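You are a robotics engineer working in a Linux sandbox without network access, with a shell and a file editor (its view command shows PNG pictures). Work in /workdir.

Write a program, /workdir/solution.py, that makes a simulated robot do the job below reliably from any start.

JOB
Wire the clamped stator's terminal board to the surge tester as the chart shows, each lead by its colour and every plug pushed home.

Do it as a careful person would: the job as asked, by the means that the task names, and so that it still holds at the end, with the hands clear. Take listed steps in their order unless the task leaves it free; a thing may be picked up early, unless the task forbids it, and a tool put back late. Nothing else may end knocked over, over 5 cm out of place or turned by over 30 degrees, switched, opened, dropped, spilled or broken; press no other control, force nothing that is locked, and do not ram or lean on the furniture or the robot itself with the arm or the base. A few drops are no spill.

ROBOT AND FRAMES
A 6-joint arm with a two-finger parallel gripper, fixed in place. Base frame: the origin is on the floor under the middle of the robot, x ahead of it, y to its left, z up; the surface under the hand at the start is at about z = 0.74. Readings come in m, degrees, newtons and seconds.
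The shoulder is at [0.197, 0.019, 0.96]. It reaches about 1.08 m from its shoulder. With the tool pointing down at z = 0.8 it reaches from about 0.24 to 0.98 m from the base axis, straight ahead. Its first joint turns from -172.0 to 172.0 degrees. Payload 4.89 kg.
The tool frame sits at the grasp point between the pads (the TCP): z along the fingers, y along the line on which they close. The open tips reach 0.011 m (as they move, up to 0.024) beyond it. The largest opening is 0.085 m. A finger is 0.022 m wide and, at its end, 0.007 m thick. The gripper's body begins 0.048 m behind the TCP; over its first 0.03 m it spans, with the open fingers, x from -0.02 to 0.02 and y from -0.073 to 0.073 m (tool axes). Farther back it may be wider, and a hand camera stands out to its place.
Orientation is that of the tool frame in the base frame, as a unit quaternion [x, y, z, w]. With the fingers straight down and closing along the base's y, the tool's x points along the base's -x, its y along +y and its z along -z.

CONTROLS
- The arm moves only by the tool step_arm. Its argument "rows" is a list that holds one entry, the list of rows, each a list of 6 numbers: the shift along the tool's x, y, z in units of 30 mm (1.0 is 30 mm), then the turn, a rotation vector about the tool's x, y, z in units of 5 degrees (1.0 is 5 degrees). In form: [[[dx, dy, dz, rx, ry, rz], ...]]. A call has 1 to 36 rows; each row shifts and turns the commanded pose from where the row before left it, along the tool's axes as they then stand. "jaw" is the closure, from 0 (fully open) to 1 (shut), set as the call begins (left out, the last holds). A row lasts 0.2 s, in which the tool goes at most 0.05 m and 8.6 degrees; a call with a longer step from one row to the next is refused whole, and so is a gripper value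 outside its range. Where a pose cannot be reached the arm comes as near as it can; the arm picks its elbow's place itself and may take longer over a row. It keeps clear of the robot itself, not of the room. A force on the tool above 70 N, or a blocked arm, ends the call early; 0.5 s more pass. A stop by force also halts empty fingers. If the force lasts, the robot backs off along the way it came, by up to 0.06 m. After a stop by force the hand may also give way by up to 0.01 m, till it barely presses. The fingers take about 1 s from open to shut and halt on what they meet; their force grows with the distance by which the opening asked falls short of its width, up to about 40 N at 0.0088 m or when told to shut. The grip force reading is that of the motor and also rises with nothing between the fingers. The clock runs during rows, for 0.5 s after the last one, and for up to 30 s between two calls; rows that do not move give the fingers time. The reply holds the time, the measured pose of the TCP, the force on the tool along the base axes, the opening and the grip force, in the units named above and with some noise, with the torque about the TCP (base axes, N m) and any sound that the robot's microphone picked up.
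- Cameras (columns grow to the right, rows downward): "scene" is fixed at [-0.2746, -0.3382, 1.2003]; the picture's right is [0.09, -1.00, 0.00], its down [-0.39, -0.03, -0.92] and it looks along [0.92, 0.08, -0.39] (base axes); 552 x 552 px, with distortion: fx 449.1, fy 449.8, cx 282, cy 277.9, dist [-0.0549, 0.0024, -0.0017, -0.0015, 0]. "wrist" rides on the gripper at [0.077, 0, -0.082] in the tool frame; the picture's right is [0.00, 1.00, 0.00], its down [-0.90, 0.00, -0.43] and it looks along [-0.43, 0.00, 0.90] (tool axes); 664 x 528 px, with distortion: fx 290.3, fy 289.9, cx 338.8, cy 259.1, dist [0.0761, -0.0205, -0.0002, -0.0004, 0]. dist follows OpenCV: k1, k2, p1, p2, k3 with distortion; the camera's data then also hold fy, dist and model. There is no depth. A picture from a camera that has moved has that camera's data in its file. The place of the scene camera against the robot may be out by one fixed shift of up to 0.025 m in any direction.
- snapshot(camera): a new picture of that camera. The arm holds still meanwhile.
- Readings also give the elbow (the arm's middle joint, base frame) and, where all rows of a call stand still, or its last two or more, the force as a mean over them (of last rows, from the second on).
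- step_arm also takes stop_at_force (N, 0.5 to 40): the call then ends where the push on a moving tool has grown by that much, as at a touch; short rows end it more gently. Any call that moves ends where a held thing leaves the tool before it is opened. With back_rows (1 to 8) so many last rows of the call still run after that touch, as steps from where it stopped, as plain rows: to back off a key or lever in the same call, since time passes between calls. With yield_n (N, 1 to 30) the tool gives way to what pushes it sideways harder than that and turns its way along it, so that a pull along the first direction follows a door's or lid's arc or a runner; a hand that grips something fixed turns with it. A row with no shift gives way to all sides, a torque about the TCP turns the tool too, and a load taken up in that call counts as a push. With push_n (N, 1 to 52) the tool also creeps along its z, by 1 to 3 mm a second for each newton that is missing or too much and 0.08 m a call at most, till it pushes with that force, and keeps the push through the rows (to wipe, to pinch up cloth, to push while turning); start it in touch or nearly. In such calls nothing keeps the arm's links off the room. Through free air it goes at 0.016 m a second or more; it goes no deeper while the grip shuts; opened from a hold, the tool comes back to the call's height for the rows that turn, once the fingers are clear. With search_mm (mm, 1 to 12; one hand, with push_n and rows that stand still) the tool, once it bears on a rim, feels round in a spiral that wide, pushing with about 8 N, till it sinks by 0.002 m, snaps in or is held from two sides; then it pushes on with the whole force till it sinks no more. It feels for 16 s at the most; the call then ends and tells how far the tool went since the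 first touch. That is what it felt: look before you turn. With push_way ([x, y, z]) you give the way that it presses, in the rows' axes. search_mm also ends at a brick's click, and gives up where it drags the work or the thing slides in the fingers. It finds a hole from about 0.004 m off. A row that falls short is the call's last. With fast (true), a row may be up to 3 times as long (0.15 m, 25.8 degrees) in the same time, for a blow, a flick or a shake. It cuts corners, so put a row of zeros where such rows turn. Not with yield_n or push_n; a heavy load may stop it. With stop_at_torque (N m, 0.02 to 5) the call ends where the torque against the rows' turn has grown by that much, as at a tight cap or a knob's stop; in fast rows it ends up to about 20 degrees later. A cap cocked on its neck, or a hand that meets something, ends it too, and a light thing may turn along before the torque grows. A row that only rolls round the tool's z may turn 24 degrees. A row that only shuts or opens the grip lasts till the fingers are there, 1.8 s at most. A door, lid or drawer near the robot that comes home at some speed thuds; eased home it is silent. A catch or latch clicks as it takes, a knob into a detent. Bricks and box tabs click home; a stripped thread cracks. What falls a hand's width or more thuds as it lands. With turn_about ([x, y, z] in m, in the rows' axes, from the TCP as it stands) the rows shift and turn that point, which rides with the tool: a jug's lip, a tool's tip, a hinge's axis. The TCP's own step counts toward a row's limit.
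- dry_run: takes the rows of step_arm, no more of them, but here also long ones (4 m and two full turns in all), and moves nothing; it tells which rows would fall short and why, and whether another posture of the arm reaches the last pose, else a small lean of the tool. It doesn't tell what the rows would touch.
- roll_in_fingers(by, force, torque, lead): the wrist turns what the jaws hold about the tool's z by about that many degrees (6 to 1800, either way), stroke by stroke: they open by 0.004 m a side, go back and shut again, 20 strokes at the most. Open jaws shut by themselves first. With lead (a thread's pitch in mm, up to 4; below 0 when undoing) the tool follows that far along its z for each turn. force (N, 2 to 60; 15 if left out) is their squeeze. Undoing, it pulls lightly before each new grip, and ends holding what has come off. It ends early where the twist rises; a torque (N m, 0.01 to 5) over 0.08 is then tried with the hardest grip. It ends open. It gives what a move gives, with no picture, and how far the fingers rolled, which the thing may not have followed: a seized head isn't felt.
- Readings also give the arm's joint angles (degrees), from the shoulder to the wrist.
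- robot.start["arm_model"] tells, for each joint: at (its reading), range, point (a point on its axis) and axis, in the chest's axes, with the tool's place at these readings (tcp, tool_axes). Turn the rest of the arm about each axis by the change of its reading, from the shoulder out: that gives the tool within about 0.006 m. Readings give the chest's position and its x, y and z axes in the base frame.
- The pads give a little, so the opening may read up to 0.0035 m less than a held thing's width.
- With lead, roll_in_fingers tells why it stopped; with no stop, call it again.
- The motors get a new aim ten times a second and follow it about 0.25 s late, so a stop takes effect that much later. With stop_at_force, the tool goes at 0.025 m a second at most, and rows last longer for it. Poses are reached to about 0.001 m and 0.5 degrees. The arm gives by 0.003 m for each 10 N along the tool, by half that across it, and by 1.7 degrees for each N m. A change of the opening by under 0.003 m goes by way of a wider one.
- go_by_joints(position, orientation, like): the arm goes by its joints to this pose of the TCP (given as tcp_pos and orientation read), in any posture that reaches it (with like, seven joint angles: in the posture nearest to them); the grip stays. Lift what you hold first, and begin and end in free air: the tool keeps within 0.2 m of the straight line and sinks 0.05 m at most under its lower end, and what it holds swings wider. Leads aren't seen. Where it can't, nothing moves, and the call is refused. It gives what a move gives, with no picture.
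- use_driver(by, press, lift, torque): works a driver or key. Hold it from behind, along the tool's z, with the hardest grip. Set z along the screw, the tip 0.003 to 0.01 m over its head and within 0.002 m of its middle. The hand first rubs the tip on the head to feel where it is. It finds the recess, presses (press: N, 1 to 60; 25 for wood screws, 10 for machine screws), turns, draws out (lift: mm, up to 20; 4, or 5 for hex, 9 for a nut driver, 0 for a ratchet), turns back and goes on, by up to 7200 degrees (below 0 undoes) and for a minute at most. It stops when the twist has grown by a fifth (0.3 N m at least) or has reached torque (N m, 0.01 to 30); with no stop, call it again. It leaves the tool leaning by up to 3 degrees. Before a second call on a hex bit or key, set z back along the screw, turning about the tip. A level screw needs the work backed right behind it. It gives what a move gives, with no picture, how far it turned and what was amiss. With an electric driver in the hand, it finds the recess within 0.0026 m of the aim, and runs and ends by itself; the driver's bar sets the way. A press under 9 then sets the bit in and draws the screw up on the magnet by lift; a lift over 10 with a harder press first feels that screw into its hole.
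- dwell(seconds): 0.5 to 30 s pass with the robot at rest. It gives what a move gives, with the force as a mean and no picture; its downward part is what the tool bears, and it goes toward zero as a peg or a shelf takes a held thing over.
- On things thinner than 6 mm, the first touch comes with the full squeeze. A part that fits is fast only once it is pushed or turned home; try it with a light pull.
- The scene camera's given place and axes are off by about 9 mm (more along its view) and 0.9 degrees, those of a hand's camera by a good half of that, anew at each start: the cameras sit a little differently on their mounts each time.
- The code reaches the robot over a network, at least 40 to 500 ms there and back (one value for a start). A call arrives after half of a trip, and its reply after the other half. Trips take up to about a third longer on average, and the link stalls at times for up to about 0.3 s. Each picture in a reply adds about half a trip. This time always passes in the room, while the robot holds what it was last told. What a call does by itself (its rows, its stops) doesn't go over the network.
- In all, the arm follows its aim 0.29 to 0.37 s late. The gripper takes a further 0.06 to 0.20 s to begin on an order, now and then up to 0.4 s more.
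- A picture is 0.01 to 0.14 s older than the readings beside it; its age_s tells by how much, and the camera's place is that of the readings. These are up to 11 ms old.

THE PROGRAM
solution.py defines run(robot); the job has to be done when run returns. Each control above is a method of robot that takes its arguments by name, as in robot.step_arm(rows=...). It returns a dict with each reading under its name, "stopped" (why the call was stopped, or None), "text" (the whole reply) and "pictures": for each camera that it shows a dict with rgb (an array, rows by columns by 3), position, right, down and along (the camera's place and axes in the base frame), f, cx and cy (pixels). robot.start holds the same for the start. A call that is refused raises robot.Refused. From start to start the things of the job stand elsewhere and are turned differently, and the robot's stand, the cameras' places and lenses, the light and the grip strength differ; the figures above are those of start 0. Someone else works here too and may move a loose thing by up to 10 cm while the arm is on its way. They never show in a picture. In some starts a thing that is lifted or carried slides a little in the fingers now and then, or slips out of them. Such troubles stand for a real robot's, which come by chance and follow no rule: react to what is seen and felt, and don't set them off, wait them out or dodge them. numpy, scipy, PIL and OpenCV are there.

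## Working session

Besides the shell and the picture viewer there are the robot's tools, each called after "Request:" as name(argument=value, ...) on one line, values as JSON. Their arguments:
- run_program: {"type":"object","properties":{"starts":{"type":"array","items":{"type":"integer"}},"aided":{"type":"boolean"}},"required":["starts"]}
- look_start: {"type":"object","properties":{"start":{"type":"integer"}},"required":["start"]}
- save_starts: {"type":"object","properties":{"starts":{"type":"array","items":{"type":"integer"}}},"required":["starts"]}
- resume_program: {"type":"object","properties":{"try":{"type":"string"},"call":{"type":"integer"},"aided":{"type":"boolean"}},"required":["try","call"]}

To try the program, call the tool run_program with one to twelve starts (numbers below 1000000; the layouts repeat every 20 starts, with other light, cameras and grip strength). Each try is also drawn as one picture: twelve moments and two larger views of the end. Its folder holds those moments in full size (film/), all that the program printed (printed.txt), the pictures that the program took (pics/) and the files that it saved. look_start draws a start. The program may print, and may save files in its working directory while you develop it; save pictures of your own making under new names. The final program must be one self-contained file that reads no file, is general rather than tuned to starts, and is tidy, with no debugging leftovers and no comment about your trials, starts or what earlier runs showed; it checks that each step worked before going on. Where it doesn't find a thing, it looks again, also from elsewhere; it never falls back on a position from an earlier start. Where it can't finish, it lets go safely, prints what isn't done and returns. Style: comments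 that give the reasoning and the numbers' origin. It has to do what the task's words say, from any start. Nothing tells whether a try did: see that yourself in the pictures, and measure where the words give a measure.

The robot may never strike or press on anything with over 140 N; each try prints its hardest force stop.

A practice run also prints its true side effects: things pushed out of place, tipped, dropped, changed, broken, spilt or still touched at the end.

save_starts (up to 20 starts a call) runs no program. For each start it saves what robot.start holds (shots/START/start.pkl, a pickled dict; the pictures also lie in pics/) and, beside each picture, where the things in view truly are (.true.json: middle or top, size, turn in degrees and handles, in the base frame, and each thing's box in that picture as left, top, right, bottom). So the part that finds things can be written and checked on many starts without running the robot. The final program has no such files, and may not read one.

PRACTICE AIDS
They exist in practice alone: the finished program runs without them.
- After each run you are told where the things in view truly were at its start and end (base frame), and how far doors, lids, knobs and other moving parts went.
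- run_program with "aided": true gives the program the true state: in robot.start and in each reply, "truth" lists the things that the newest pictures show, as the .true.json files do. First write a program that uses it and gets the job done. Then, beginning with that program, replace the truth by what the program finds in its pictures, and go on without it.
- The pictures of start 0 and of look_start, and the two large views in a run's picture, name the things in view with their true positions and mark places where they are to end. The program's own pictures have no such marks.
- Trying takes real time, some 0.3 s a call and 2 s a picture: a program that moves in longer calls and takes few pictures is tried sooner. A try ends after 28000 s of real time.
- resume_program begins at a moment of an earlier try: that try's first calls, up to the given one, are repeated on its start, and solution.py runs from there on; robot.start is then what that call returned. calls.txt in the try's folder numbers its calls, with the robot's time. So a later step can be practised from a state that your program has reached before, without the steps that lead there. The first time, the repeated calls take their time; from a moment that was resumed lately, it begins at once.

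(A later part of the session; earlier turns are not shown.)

View /workdir/v/a.png

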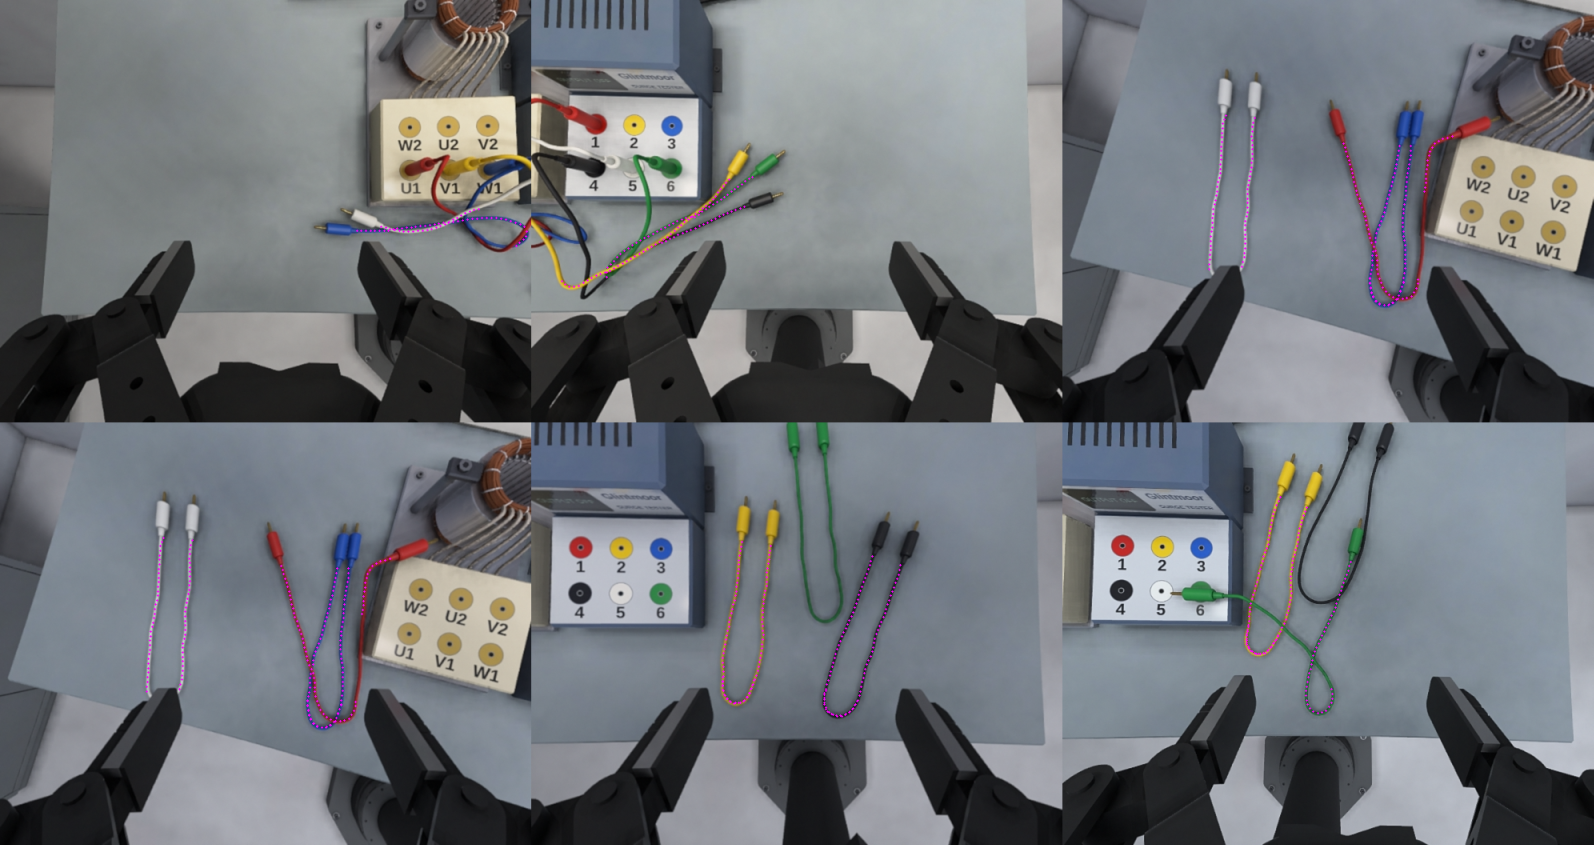

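```bash
cd /workdir && ls && wc -l src/* && cat build.sh && cat devwrap.py && cat src/a_head.py src/b_arm.py
```

```text
__pycache__
build.sh
dev.py
devwrap.py
exp0.py
exp1.py
exp2.py
exp3.py
exp4.py
exp5.py
exp6.py
exp7.py
held.pkl
layouts.pkl
lib.py
mkres.py
mont.py
pics
pm.py
runs
shots
solution.py
src
src_old1
start0
t1.py
t10.py
t11.py
t12.py
t13.py
t14.py
t15.py
t2.py
t3.py
t4.py
t5.py
t6.py
t7.py
t8.py
t9.py
v
   78 src/a_head.py
  188 src/b_arm.py
  113 src/c_sockets.py
   51 src/d_bench.py
   70 src/e_chart.py
  207 src/f_plugs.py
  201 src/w_job.py
  290 src/x_hands.py
  181 src/y_shift.py
   51 src/z_run.py
 1430 total
#!/bin/bash
# build.sh [experiment]: development build of solution.py
cd /workdir
if [ -n "$1" ]; then cat src/[a-y]_*.py $1 devwrap.py > solution.py; else cat src/[a-z]_*.py devwrap.py > solution.py; fi
python3 -m py_compile solution.py

# ---- development wrapper
import json as _json, pickle as _pickle
np.set_printoptions(precision=4, suppress=True, linewidth=220)
_SKIP=('time_s','tcp_pos','orientation','wrist_force','wrist_torque','width','gripper_force','joint angles','elbow','chest position','chest axes',"joints allow a turn about the tool's z of",'truth','mean force')
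class _Spy:
    def __init__(s,robot):
        s._r=robot; s.start=robot.start; s.Refused=robot.Refused; s.n=0; s.pics=0; s.last=robot.start; s.truth=robot.start.get('truth')
        s.f=open('log.jsonl','w'); s.notes=open('notes.txt','w'); s.told=[]
    def __getattr__(s,name):
        fn=getattr(s._r,name)
        def call(**kw):
            r=fn(**kw); s.n+=1
            rec={k:v for k,v in r.items() if k not in('pictures','text')}
            rec['call']=s.n; rec['name']=name; rec['kw']={k:v for k,v in kw.items() if k!='rows'}
            if 'rows' in kw: rec['nrows']=len(kw['rows'][0])
            if r.get('truth') is not None: s.truth=r['truth']
            if name=='snapshot':
                s.pics+=1; rec['pic']=s.pics; rec['position']=list(r['pictures'][kw['camera']]['position'])
            elif 'tcp_pos' in r:
                s.last=r
                extra=[l for l in r['text'].split('\n') if l.split(':')[0] not in _SKIP]
                rec['extra']=extra
                extra=[e[:70] for e in extra if not e.startswith('stopped') and e not in s.told]
                s.told+=[e for e in extra if e.startswith('hardest')]
                if extra or r['stopped']: note('  ~',(r['stopped'] or '')[:60],extra)
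            s.f.write(_json.dumps(rec,default=lambda o:np.asarray(o).tolist())+'\n'); s.f.flush()
            return r
        return call
_SPY=None
def note(*a):
    print(f'[{_SPY.n} p{_SPY.pics} t{_SPY.last["time_s"]}]',*[round(float(x),4) if isinstance(x,(float,np.floating)) else x for x in a],file=_SPY.notes,flush=True)
_run=run
def run(robot):
    global _SPY
    _SPY=_Spy(robot)
    _run(_SPY)
import numpy as np
import cv2
from scipy.optimize import least_squares, linear_sum_assignment
from scipy.spatial.transform import Rotation as Rot

UP = np.array([0.0, 0.0, 1.0])


def unit(v):
    v = np.asarray(v, float)
    return v / np.linalg.norm(v, axis=-1, keepdims=True)


def heading(angle):
    """Level unit vector at this angle (radians) from the base's x."""
    return np.array([np.cos(angle), np.sin(angle), 0.0])


def bearing(v):
    return np.arctan2(v[1], v[0])


def wrap(angle):
    return (angle + np.pi) % (2 * np.pi) - np.pi


class View:
    """One picture and its camera.  `mount` (shift, rotation vector; camera axes) corrects the given place."""

    def __init__(self, pic, mount=np.zeros(6)):
        self.rgb = pic["rgb"]
        # For finding edges: colour counts three times, so that a shadow's rim is not taken for a thing's.
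        self.tones = cv2.GaussianBlur(self.rgb.astype(np.float32), (0, 0), 0.7)
        self.tones += 2 * (self.tones - self.tones.mean(2, keepdims=True))
        self.K = np.array([[pic["f"], 0, pic["cx"]], [0, pic.get("fy", pic["f"]), pic["cy"]], [0, 0, 1.0]])
        self.dist = np.array(pic.get("dist", np.zeros(5)), float)
        self.given_pos = np.array(pic["position"], float)
        self.given_axes = Rot.from_matrix(np.array([pic["right"], pic["down"], pic["along"]], float).T).as_matrix()
        self.set_mount(mount)

    def set_mount(self, mount):
        self.pos = self.given_pos + self.given_axes @ mount[:3]
        self.axes = self.given_axes @ Rot.from_rotvec(mount[3:]).as_matrix()

    def project(self, points):
        """Pixels of base-frame points; those behind or far beside the lens land outside the picture."""
        q = (np.asarray(points, float) - self.pos) @ self.axes
        depth = np.maximum(q[..., 2], 1e-4)
        x, y = q[..., 0] / depth, q[..., 1] / depth
        k1, k2, p1, p2, k3 = self.dist
        r2 = np.minimum(x * x + y * y, 2.5)
        gain = 1 + r2 * (k1 + r2 * (k2 + r2 * k3))
        xd = x * gain + 2 * p1 * x * y + p2 * (r2 + 2 * x * x)
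        yd = y * gain + p1 * (r2 + 2 * y * y) + 2 * p2 * x * y
        uv = np.stack([self.K[0, 0] * xd + self.K[0, 2], self.K[1, 1] * yd + self.K[1, 2]], -1)
        return np.where((q[..., 2:] > 1e-3) & (x * x + y * y < 2.5)[..., None], uv, -1000.0)

    def rays(self, pixels):
        n = cv2.undistortPoints(np.array(pixels, float).reshape(-1, 1, 2), self.K, self.dist).reshape(-1, 2)
        return unit(np.c_[n, np.ones(len(n))] @ self.axes.T)

    def on_plane(self, pixels, z):
        r = self.rays(pixels)
        return self.pos + r * ((z - self.pos[2]) / r[:, 2])[:, None]

    def inside(self, uv, margin=2):
        h, w = self.rgb.shape[:2]
        return (uv[..., 0] > margin) & (uv[..., 0] < w - 1 - margin) & (uv[..., 1] > margin) & (uv[..., 1] < h - 1 - margin)


def sample(image, uv):
    """Bilinear values of an image at pixels of any array shape."""
    flat = np.asarray(uv, np.float32).reshape(-1, 2)
    n = len(flat)
    block = np.zeros((-(-n // 1024) * 1024, 2), np.float32)   # remap takes at most 32767 a side
    block[:n] = flat
    out = cv2.remap(image, block.reshape(-1, 1024, 2), None, cv2.INTER_LINEAR, borderMode=cv2.BORDER_REPLICATE)
    return out.reshape((-1,) + image.shape[2:])[:n].reshape(np.shape(uv)[:-1] + image.shape[2:])

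# ---------------------------------------------------------------- the arm

class Trouble(Exception):
    """A step did not work; the text says what was seen or felt."""


def tool_axes(yaw, tilt, roll):
    """Tool axes (columns) with the fingers leaning out along `yaw` by `tilt` from straight down (radians).

    With roll 0 the hand camera hangs below the leaning hand, with roll pi it rides on top."""
    return (Rot.from_euler("ZY", [yaw, np.pi - tilt]) * Rot.from_euler("z", roll)).as_matrix()


class Kinematics:
    """The arm's joints in closed form, with link sizes from robot.start["arm_model"].

    The elbow is always up; the wrist has two postures.  Turned over (`sense` -1), its housings stand above a hand
    that leans outward, well clear of the bench.  The plain posture (`sense` 1) reaches up to 0.2 m farther."""

    def __init__(self, start, sense):
        self.sense = sense
        model = start["arm_model"]
        point, axis = np.array(model["point"]), np.array(model["axis"])
        side = axis[1]
        self.base = point[0] + np.array(start["chest position"])
        self.upper, self.fore = (np.linalg.norm(np.cross(v, side)) for v in (point[3] - point[1], point[4] - point[3]))
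        self.offset = (point[5] - point[0]) @ side
        self.wrist = (point[5] - point[6]) @ axis[5]
        self.tool = (np.array(model["tcp"]) - point[5]) @ axis[6]
        # 3 degrees off every end stop; the elbow stays bent, but not so far that the hand meets the upper arm,
        # and the wrist stays off its singular pose.
        self.limits = np.radians(np.array(model["range"])[[0, 1, 3, 4, 5, 6]] + [3, -3])
        self.limits[0, 1] = np.radians(90)
        self.limits[2] = np.radians([12, 137])
        self.limits[4] = np.sort(np.radians([20, 160]) * sense)

    def joints(self, pos, R):
        """Joint angles for many poses at once; nan where a pose is out of reach."""
        pos, R = np.atleast_2d(pos), np.reshape(R, (-1, 3, 3))
        z = R[:, :, 2]
        d = pos - self.tool * z - self.base
        with np.errstate(invalid="ignore"):
            q1 = np.arctan2(d[:, 1], d[:, 0]) - np.arcsin(self.offset / np.hypot(d[:, 0], d[:, 1]))
            out = np.c_[np.cos(q1), np.sin(q1), 0 * q1]
            side = np.cross(UP, out)
            link = unit(np.cross(z, side))
            pitch = np.arctan2(-link[:, 2], (link * out).sum(1)) + np.pi * (self.sense < 0)
            link *= self.sense
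            q5 = wrap(np.arctan2(-(z * side).sum(1), (z * np.cross(side, link)).sum(1)) + np.pi / 2)
            q6 = np.arctan2((R[:, :, 1] * link).sum(1), -(R[:, :, 0] * link).sum(1))
            d = d - self.wrist * link
            a, b = (d * out).sum(1), d[:, 2]
            q3 = np.arccos((a * a + b * b - self.upper ** 2 - self.fore ** 2) / (2 * self.upper * self.fore))
            q2 = np.arctan2(a, b) - np.arctan2(self.fore * np.sin(q3), self.upper + self.fore * np.cos(q3))
        return np.c_[q1, q2, q3, q2 + q3 - pitch, q5, q6]

    def within(self, q):
        """Whether the joints are in range and the upper arm stays off the mast behind the robot's right shoulder."""
        mast = np.interp(q[:, 1], np.radians([30, 40, 50, 60]), np.radians([-107, -113, -126, -145]))
        return ((q > self.limits[:, 0]) & (q < self.limits[:, 1])).all(-1) & (q[:, 0] > mast)

    def forward(self, q):
        """Tool places, tool axes and points along the forearm and wrist for rows of joint angles."""
        q1, q2, q3, q4, q5, q6 = np.atleast_2d(q).T[:, :, None]
        out = np.c_[np.cos(q1), np.sin(q1), 0 * q1]
        side = np.cross(UP, out)
        elbow = self.base + self.upper * (out * np.sin(q2) + UP * np.cos(q2))
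        first = elbow + self.fore * (out * np.sin(q2 + q3) + UP * np.cos(q2 + q3))
        link = out * np.cos(q2 + q3 - q4) - UP * np.sin(q2 + q3 - q4)
        second = first + self.offset * side + self.wrist * link
        z = np.cross(side, link) * np.sin(q5) + side * np.cos(q5)
        x = -link * np.cos(q6) - np.cross(z, link) * np.sin(q6)
        links = np.stack([(elbow + first) / 2, first, first + self.offset * side, second], 1)
        return second + self.tool * z, np.stack([x, np.cross(z, x), z], 2), links


def hand_balls(opening):
    """The hand as balls (x, y, z, radius) in the tool frame, from the gripper's data and its outline in the scene picture."""
    half = opening / 2
    balls = [(0, 0, z, 0.039) for z in (-0.125, -0.16, -0.2)] + [(0.083, 0, -0.096, 0.021), (0, 0, -0.068, 0.02)]
    for s in (-1, 1):
        balls += [(x, s * (half + 0.0035), z, 0.0035) for x in (-0.0075, 0.0075) for z in (0.0205, 0.005)]
        balls += [(x, s * (half + 0.014), -0.018, 0.009) for x in (-0.006, 0.006)]
        balls += [(0, s * (half * 0.6 + 0.032), -0.042, 0.016), (0, s * 0.052, -0.075, 0.018), (0, s * 0.025, -0.075, 0.02)]
        balls += [(-0.045, s * 0.008, z, 0.013) for z in (-0.095, -0.115)]
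    return np.array(balls)


def hand_in_picture(view, pose, opening):
    """Mask of the pixels that the fingers and the palm cover."""
    mask = np.zeros(view.rgb.shape[:2], np.uint8)
    half = opening / 2
    tip = 0.0245 - 0.0135 * (opening / 0.085) ** 2
    # Boxes (x, y from, y to, z from, z to) round the pad, the finger's links and the palm.
    for x, y0, y1, z0, z1 in ((0.012, half - 0.0005, half + 0.009, tip - 0.04, tip + 0.001),
                              (0.010, half + 0.005, half + 0.020, tip - 0.045, tip - 0.014),
                              (0.019, half + 0.001, half + 0.028, -0.07, tip - 0.040),
                              (0.019, 0.5 * half - 0.003, 0.075, -0.07, tip - 0.056),
                              (0.015, -0.001, 0.075, -0.07, -0.052)):
        for s in (-1, 1):
            corners = np.array([(a, s * b, c) for a in (-x, x) for b in np.linspace(y0, y1, 5) for c in np.linspace(z0, z1, 5)])
            uv = view.project(pose[0] + corners @ pose[1].T)
            cv2.fillConvexPoly(mask, cv2.convexHull(uv[uv[:, 0] > -999].astype(np.int32)), 255)
    return mask


def between(a, b):
    """Poses at most 1 cm and 3 degrees apart on the straight way from pose a to pose b."""
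    turn = Rot.from_matrix(a[1].T @ b[1]).as_rotvec()
    n = int(max(np.linalg.norm(b[0] - a[0]) / 0.01, np.linalg.norm(turn) / np.radians(3))) + 1
    return [(a[0] + (b[0] - a[0]) * f, a[1] @ Rot.from_rotvec(turn * f).as_matrix()) for f in np.arange(1, n + 1) / n]


class Arm:
    """Moves the tool along paths of poses (place, axes) and keeps the newest reading."""

    def __init__(self, robot):
        self.robot = robot
        self.postures = [Kinematics(robot.start, sense) for sense in (-1, 1)]
        self.kin = self.postures[int(robot.start["joint angles"][5] > 0)]
        self.mount = np.zeros(6)
        self.heard = ""
        self.take(robot.start)
        self.aim = self.pose

    def take(self, reading):
        self.reading = reading
        self.pose = (np.array(reading["tcp_pos"], float), Rot.from_quat(reading["orientation"]).as_matrix())
        self.width = reading["width"]
        self.force = np.array(reading.get("mean force", reading["wrist_force"]), float)
        self.text = reading["text"]
        self.heard += str(reading.get("heard", ""))

    def look(self):
        view = View(self.robot.snapshot(camera="wrist")["pictures"]["wrist"], self.mount)
        view.hand = hand_in_picture(view, self.pose, self.width)
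        return view

    def send(self, rows, **options):
        self.take(self.robot.step_arm(rows=[[[float(v) for v in row] for row in rows]], **options))
        return bool(self.reading["stopped"]) or "out of reach" in self.text

    def follow(self, path, step=0.042, settle=1, opening=None, **options):
        """Run through the poses, `step` metres a row.  Returns whether the arm got to the end."""
        path = [self.aim] + list(path)
        places = np.array([p for p, _ in path])
        turns = Rot.from_matrix(np.array([R for _, R in path]))
        effort = np.maximum(np.linalg.norm(np.diff(places, axis=0), axis=1) / step,
                            (turns[:-1].inv() * turns[1:]).magnitude() / np.radians(8))
        marks = np.r_[0, np.cumsum(effort + 1e-9)]
        # A short last row lets the lagging arm catch up.
        stops = np.linspace(0, marks[-1], int(np.ceil(marks[-1])) + 1)[1:]
        if len(stops) > 2:
            stops = np.r_[stops[:-1], marks[-1] - 0.3, marks[-1]]
        rows, (here, axes) = [], self.aim
        for stop in stops:
            k = min(np.searchsorted(marks, stop), len(marks) - 1) - 1
            f = (stop - marks[k]) / (marks[k + 1] - marks[k])
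            place = places[k] + (places[k + 1] - places[k]) * f
            new = (turns[k] * Rot.from_rotvec((turns[k].inv() * turns[k + 1]).as_rotvec() * f)).as_matrix()
            rows.append(np.r_[axes.T @ (place - here) / 0.03, np.degrees(Rot.from_matrix(axes.T @ new).as_rotvec()) / 5])
            here, axes = place, new
        rows += [np.zeros(6)] * settle
        if opening is not None:
            options["jaw"] = 1 - opening / 0.085
        for part in np.array_split(rows, -(-len(rows) // 36)):
            if self.send(part, **options):
                self.aim = self.pose
                return False
        self.aim = path[-1]
        return True

    def go(self, place, axes=None, **options):
        return self.follow(between(self.aim, (place, self.aim[1] if axes is None else axes)), **options)

    def trim(self):
        """At rest in free air, take the measured pose as the one that the next rows start from."""
        self.aim = self.pose

    def grip(self, opening):
        self.send([np.zeros(6)], jaw=1 - opening / 0.085)

    def go_by_joints(self, place, axes, kin):
        like = np.insert(np.degrees(kin.joints(place, axes)[0]), 2, 0)
        self.take(self.robot.go_by_joints(position=place.tolist(), orientation=Rot.from_matrix(axes).as_quat().tolist(),
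                                          like=like.tolist()))
        self.aim, self.kin = self.pose, self.postures[int(self.reading["joint angles"][5] > 0)]
```

```bash
cd /workdir && cat src/c_sockets.py src/d_bench.py src/e_chart.py
```

```text
# ---------------------------------------------------------------- sockets

ROW_PITCH, COLUMN_PITCH, RING_RADIUS = 0.052, 0.044, 0.013
# Socket places on a panel as (away from the reader, to the reader's left), in reading order.
GRID = np.array([[r * ROW_PITCH, c * COLUMN_PITCH] for r in (0.5, -0.5) for c in (1, 0, -1)])


def grid_points(panel):
    """The six sockets of a panel given as (x, y, z, yaw)."""
    away, left = heading(panel[3]), heading(panel[3] + np.pi / 2)
    return panel[:3] + GRID[:, :1] * away + GRID[:, 1:] * left


def ring_centre(view, point, reach=0.003):
    """Pixel of the middle of the socket ring near `point`, from the ring's rim, or None."""
    image = view.rgb.astype(np.float32)
    angles = np.linspace(0, 2 * np.pi, 48, endpoint=False)
    spokes = np.c_[np.cos(angles), np.sin(angles), np.zeros(48)]
    centre = np.array(point, float)
    for span in (reach + 0.001, 0.002):
        radii = RING_RADIUS + np.arange(-span, span + 1e-9, 0.0002)
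        uv = view.project(centre + spokes[:, None] * radii[None, :, None])
        if not view.inside(uv).all():
            return None
        slope = np.linalg.norm(np.gradient(cv2.GaussianBlur(sample(image, uv), (0, 0), sigmaX=1.5, sigmaY=0.01), axis=1), axis=2)
        weight = np.maximum(slope - 0.5 * slope.max(1, keepdims=True), 0) + 1e-9
        weight *= np.abs(radii[None] - radii[slope.argmax(1)][:, None]) < 0.0012
        found = (weight * radii).sum(1) / weight.sum(1)
        A = np.c_[spokes[:, :2], np.ones(48)]
        w = np.ones(48)
        for _ in range(8):
            fit = np.linalg.lstsq(A * w[:, None], found * w, rcond=None)[0]
            miss = A @ fit - found
            w = 1 / np.sqrt(1 + (miss / 0.0003) ** 2)
        centre[:2] += fit[:2]
    if np.mean(np.abs(miss) < 0.0005) < 0.75 or abs(fit[2] - RING_RADIUS) > 0.0012:
        return None
    return view.project(centre)


def calibrate(sightings, panels):
    """Fit the hand camera's mount and both panels to ring pixels (view, panel number, socket, pixel)."""
    views = list({id(s[0]): s[0] for s in sightings}.values())
    groups = [(v, np.array([s[1] * 6 + s[2] for s in sightings if s[0] is v]),
               np.array([s[3] for s in sightings if s[0] is v])) for v in views]

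    def misses(x):
        points = np.vstack([grid_points(x[6:10]), grid_points(x[10:14])])
        out = []
        for view, index, pixels in groups:
            view.set_mount(x[:6])
            out.append((view.project(points[index]) - pixels).ravel())
        # The mount is out by some 5 mm and half a degree; this only steadies what the views leave open.
        return np.concatenate(out + [x[:3] / 0.02, x[3:6] / 0.035])

    fit = least_squares(misses, np.r_[np.zeros(6), panels[0], panels[1]], loss="soft_l1", f_scale=0.5, x_scale=0.01)
    rest = misses(fit.x)[:-6]
    return fit.x[:6], [fit.x[6:10], fit.x[10:14]], float(np.sqrt(np.mean(rest ** 2)))


def disc_kernel(inner, outer, cell):
    n = int(outer / cell) + 1
    r = np.hypot(*np.mgrid[-n:n + 1, -n:n + 1]) * cell
    kernel = ((r >= inner) & (r <= outer)).astype(np.float32)
    return kernel / kernel.sum()


def find_panels(view, z, base):
    """Likely places (x, y, z, yaw) of the stator board and of the tester, best first: grids of six discs at height z."""
    cell = 0.002
    xs, ys = np.arange(-0.7, 1.0, cell), np.arange(-1.0, 1.0, cell)
    plane = np.dstack([*np.meshgrid(xs, ys, indexing="ij"), np.full((len(xs), len(ys)), z)])
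    uv = view.project(plane)
    top = np.log(sample(view.rgb.astype(np.float32), uv) + 12)
    # Colour counts double against brightness, since glare and shade change the brightness most.
    top += top - top.mean(2, keepdims=True)
    disc, around = disc_kernel(0.004, 0.010, cell), disc_kernel(0.015, 0.018, cell)
    mean = cv2.filter2D(top, -1, disc)
    spread = np.sqrt(np.maximum(cv2.filter2D(top * top, -1, disc) - mean * mean, 0).sum(2))
    response = (np.linalg.norm(mean - cv2.filter2D(top, -1, around), axis=2) - 1.5 * spread) * view.inside(uv, 8)
    peaks = (response > 0.08) & (response == cv2.dilate(response, np.ones((11, 11))))
    spots, tints = plane[peaks][:, :2], mean[peaks]
    tints -= tints.mean(1, keepdims=True)
    found = {"board": [], "tester": []}
    gaps = np.linalg.norm(spots[:, None] - spots[None], axis=2)
    for i, j in zip(*np.nonzero(np.abs(gaps / (2 * COLUMN_PITCH) - 1) < 0.07)):
        yaw = bearing(spots[i] - spots[j]) - np.pi / 2
        # The labels are printed for a reader on the robot's side of the bench.
        if heading(yaw)[:2] @ (spots[i] - base[:2]) < 0:
            continue
        for row in (-0.5, 0.5):
            panel = np.r_[(spots[i] + spots[j]) / 2 + heading(yaw)[:2] * row * ROW_PITCH, z, yaw]
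            offsets = np.linalg.norm(grid_points(panel)[:, None, :2] - spots[None], axis=2)
            hit = offsets.min(1) < 0.005
            if hit.sum() < 5:
                continue
            colours = tints[offsets.argmin(1)[hit]]
            if colours.std(0).max() > 0.45:
                found["tester"].append((hit.sum() - 100 * offsets.min(1)[hit].mean(), panel))
            elif np.median(colours[:, 0] - colours[:, 2]) > 0.4:   # six brass rings
                found["board"].append((hit.sum() - 100 * offsets.min(1)[hit].mean(), panel))
    return [[panel for _, panel in sorted(found[k], key=lambda f: -f[0])] for k in ("board", "tester")]


def side_by_side(boards, testers):
    """The first board and tester that face the same way within a lead's span of each other, or None."""
    for board in boards:
        for tester in testers:
            apart = board[:3] - tester[:3]
            if abs(wrap(board[3] - tester[3])) < 0.2 and abs(apart @ heading(board[3])) < 0.04 and 0.14 < np.linalg.norm(apart) < 0.3:
                return [board, tester]
    return None

# ---------------------------------------------------------------- the bench

PANEL_HEIGHT = 0.0405   # of both socket panels over the table, by triangulation and by touch


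class Bench:
    """The fixed things, in a frame between the two panels: u away from the reader, v to the left, h over the table."""

    def __init__(self, panels):
        self.sockets = np.vstack([grid_points(p) for p in panels])
        self.yaw = bearing(heading(panels[0][3]) + heading(panels[1][3]))
        self.away, self.left = heading(self.yaw), heading(self.yaw + np.pi / 2)
        self.table = self.sockets[:, 2].mean() - PANEL_HEIGHT
        self.origin = np.r_[self.sockets[:, :2].mean(0), self.table]
        self.frame = np.array([self.away, self.left, UP])
        (bu, bv, _), (tu, tv, _) = (self.local(p[:3]) for p in panels)
        # Outlines (u from, u to, v from, v to, top) as triangulated from the hand camera, in metres from each panel.
        self.boxes = np.array([
            (bu - 0.062, bu + 0.062, bv - 0.079, bv + 0.079, PANEL_HEIGHT),   # terminal board
            (bu - 0.070, bu + 0.200, bv - 0.086, bv + 0.086, 0.007),          # its base plate
            (bu + 0.060, bu + 0.180, bv - 0.048, bv + 0.048, 0.098),          # stator and its tails
            (bu + 0.115, bu + 0.150, bv - 0.075, bv + 0.075, 0.090),          # clamps
            (tu - 0.062, tu + 0.062, tv - 0.079, tv + 0.079, PANEL_HEIGHT),   # tester's panel
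            (tu + 0.060, tu + 0.182, tv - 0.079, tv + 0.079, 0.093),          # tester's housing
            *[(0.245 + 0.5 * h, 0.5, -0.25, 0.23, h + 0.06) for h in np.arange(0, 0.3, 0.06)]])   # leaning chart

    def local(self, points):
        return (np.asarray(points) - self.origin) @ self.frame.T

    def at(self, u, v, h=0.0):
        return self.origin + np.array([u, v, h]) @ self.frame

    def room(self, points, boxes=None):
        """Distance from points to the nearest fixed thing on the table."""
        boxes = self.boxes if boxes is None else boxes
        p = self.local(points)[..., None, :]
        du = np.maximum(boxes[:, 0] - p[..., 0], p[..., 0] - boxes[:, 1])
        dv = np.maximum(boxes[:, 2] - p[..., 1], p[..., 1] - boxes[:, 3])
        gaps = np.stack([du, dv, p[..., 2] - boxes[:, 4]], -1)
        return (np.linalg.norm(np.maximum(gaps, 0), axis=-1) + np.minimum(gaps.max(-1), 0)).min(-1)

    def hides(self, eye, points):
        """Whether a fixed thing stands between the eye and each point."""
        eye, way = self.local(eye), self.local(points) - self.local(eye)
        way[np.abs(way) < 1e-9] = 1e-9
        hidden = np.zeros(way.shape[:-1], bool)
        for u0, u1, v0, v1, top in self.boxes:
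            a, b = ((np.array(corner) - eye) / way for corner in ((u0, v0, -1), (u1, v1, top)))
            hidden |= np.minimum(a, b).max(-1) < np.minimum(np.maximum(a, b).min(-1), 1)
        return hidden

# ---------------------------------------------------------------- colours and the chart

COLOURS = ("red", "yellow", "blue", "green", "white", "black")


def ramp(x, low, high):
    return np.clip((x - low) / (high - low), 0, 1)


def likeness(rgb, ground):
    """How much each pixel looks like each lead's colour (0 to 1, last axis in the order of COLOURS).

    The four hues go by their excess over the other channels, which shade hardly changes; each ramp begins
    above what the bench's greys, the blue housing and the cream board give.  White and black go by
    brightness against `ground`."""
    r, g, b = np.moveaxis(np.asarray(rgb, np.float32), -1, 0)
    top = np.maximum(np.maximum(r, g), b) + 8
    plain = ramp((top - 8 - np.minimum(np.minimum(r, g), b)) / (top + 25), 0.26, 0.16)
    light = (r + g + b) / 3 / ground
    return np.stack([ramp((r - np.maximum(g, b)) / top, 0.15, 0.5),
                     ramp((np.minimum(r, g) - b) / top, 0.17, 0.48),
                     ramp((b - np.maximum(r, g)) / top, 0.2, 0.4),
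                     ramp((g - np.maximum(r, b)) / top, 0.08, 0.3),
                     ramp(light, 1.08, 1.3) * plain,
                     ramp(light, 0.72, 0.52) * plain], -1)


def name_colours(six):
    """One colour name for each of six patches that show the six colours, and the worst patch's likeness."""
    six = np.asarray(six, float)
    like = likeness(six, 0.62 * six.mean(1).max())
    index = linear_sum_assignment(-like)[1]
    return [COLOURS[i] for i in index], like[np.arange(6), index].min()


def read_chart(view, bench):
    """The colours of the chart's left and right group of six discs, each in reading order, or None."""
    smooth = cv2.GaussianBlur(view.rgb.astype(np.float32), (0, 0), 1.0)
    slope = np.linalg.norm(np.concatenate(np.gradient(smooth, axis=(0, 1)), -1), axis=-1)
    # The card stands behind the units and leans back; a rough plane is enough to tell rows, columns and roundness.
    foot, rise = bench.at(0.26, 0), unit(UP + 0.5 * bench.away)
    normal = np.cross(bench.left, rise)
    discs = []
    for limit in (6, 9, 4, 13):
        count, labels, stats, _ = cv2.connectedComponentsWithStats((slope < limit).astype(np.uint8), connectivity=4)
        for k in np.flatnonzero((stats[:, 4] > 120) & (stats[:, 4] < 4000)):
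            pixels = np.argwhere(labels == k)[:, ::-1]
            rays = view.rays(pixels)
            on_card = view.pos + rays * ((foot - view.pos) @ normal / (rays @ normal))[:, None] - foot
            flat = np.c_[on_card @ -bench.left, on_card @ rise]
            across = 4 * np.sqrt(np.linalg.eigvalsh(np.cov(flat.T)))
            filled = len(pixels) / (4 * np.pi * np.sqrt(np.linalg.det(np.cov(pixels.T))) + 1e-9)
            middle = flat.mean(0)
            if (filled > 0.975 and across[0] > max(0.025, 0.7 * across[1]) and across[1] < 0.07 and middle[1] > 0.03
                    and all(np.linalg.norm(middle - d[0]) > 0.02 for d in discs)):
                discs.append((middle, np.median(view.rgb[labels == k], axis=0)))
        if len(discs) >= 12:
            break
    if len(discs) != 12:
        return None
    discs.sort(key=lambda d: d[0][0])
    groups = []
    for group in (discs[:6], discs[6:]):
        group.sort(key=lambda d: -d[0][1])
        names, worst = name_colours([d[1] for row in (group[:3], group[3:]) for d in sorted(row, key=lambda d: d[0][0])])
        if worst < 0.4:
            return None
        groups.append(names)
    return groups
```

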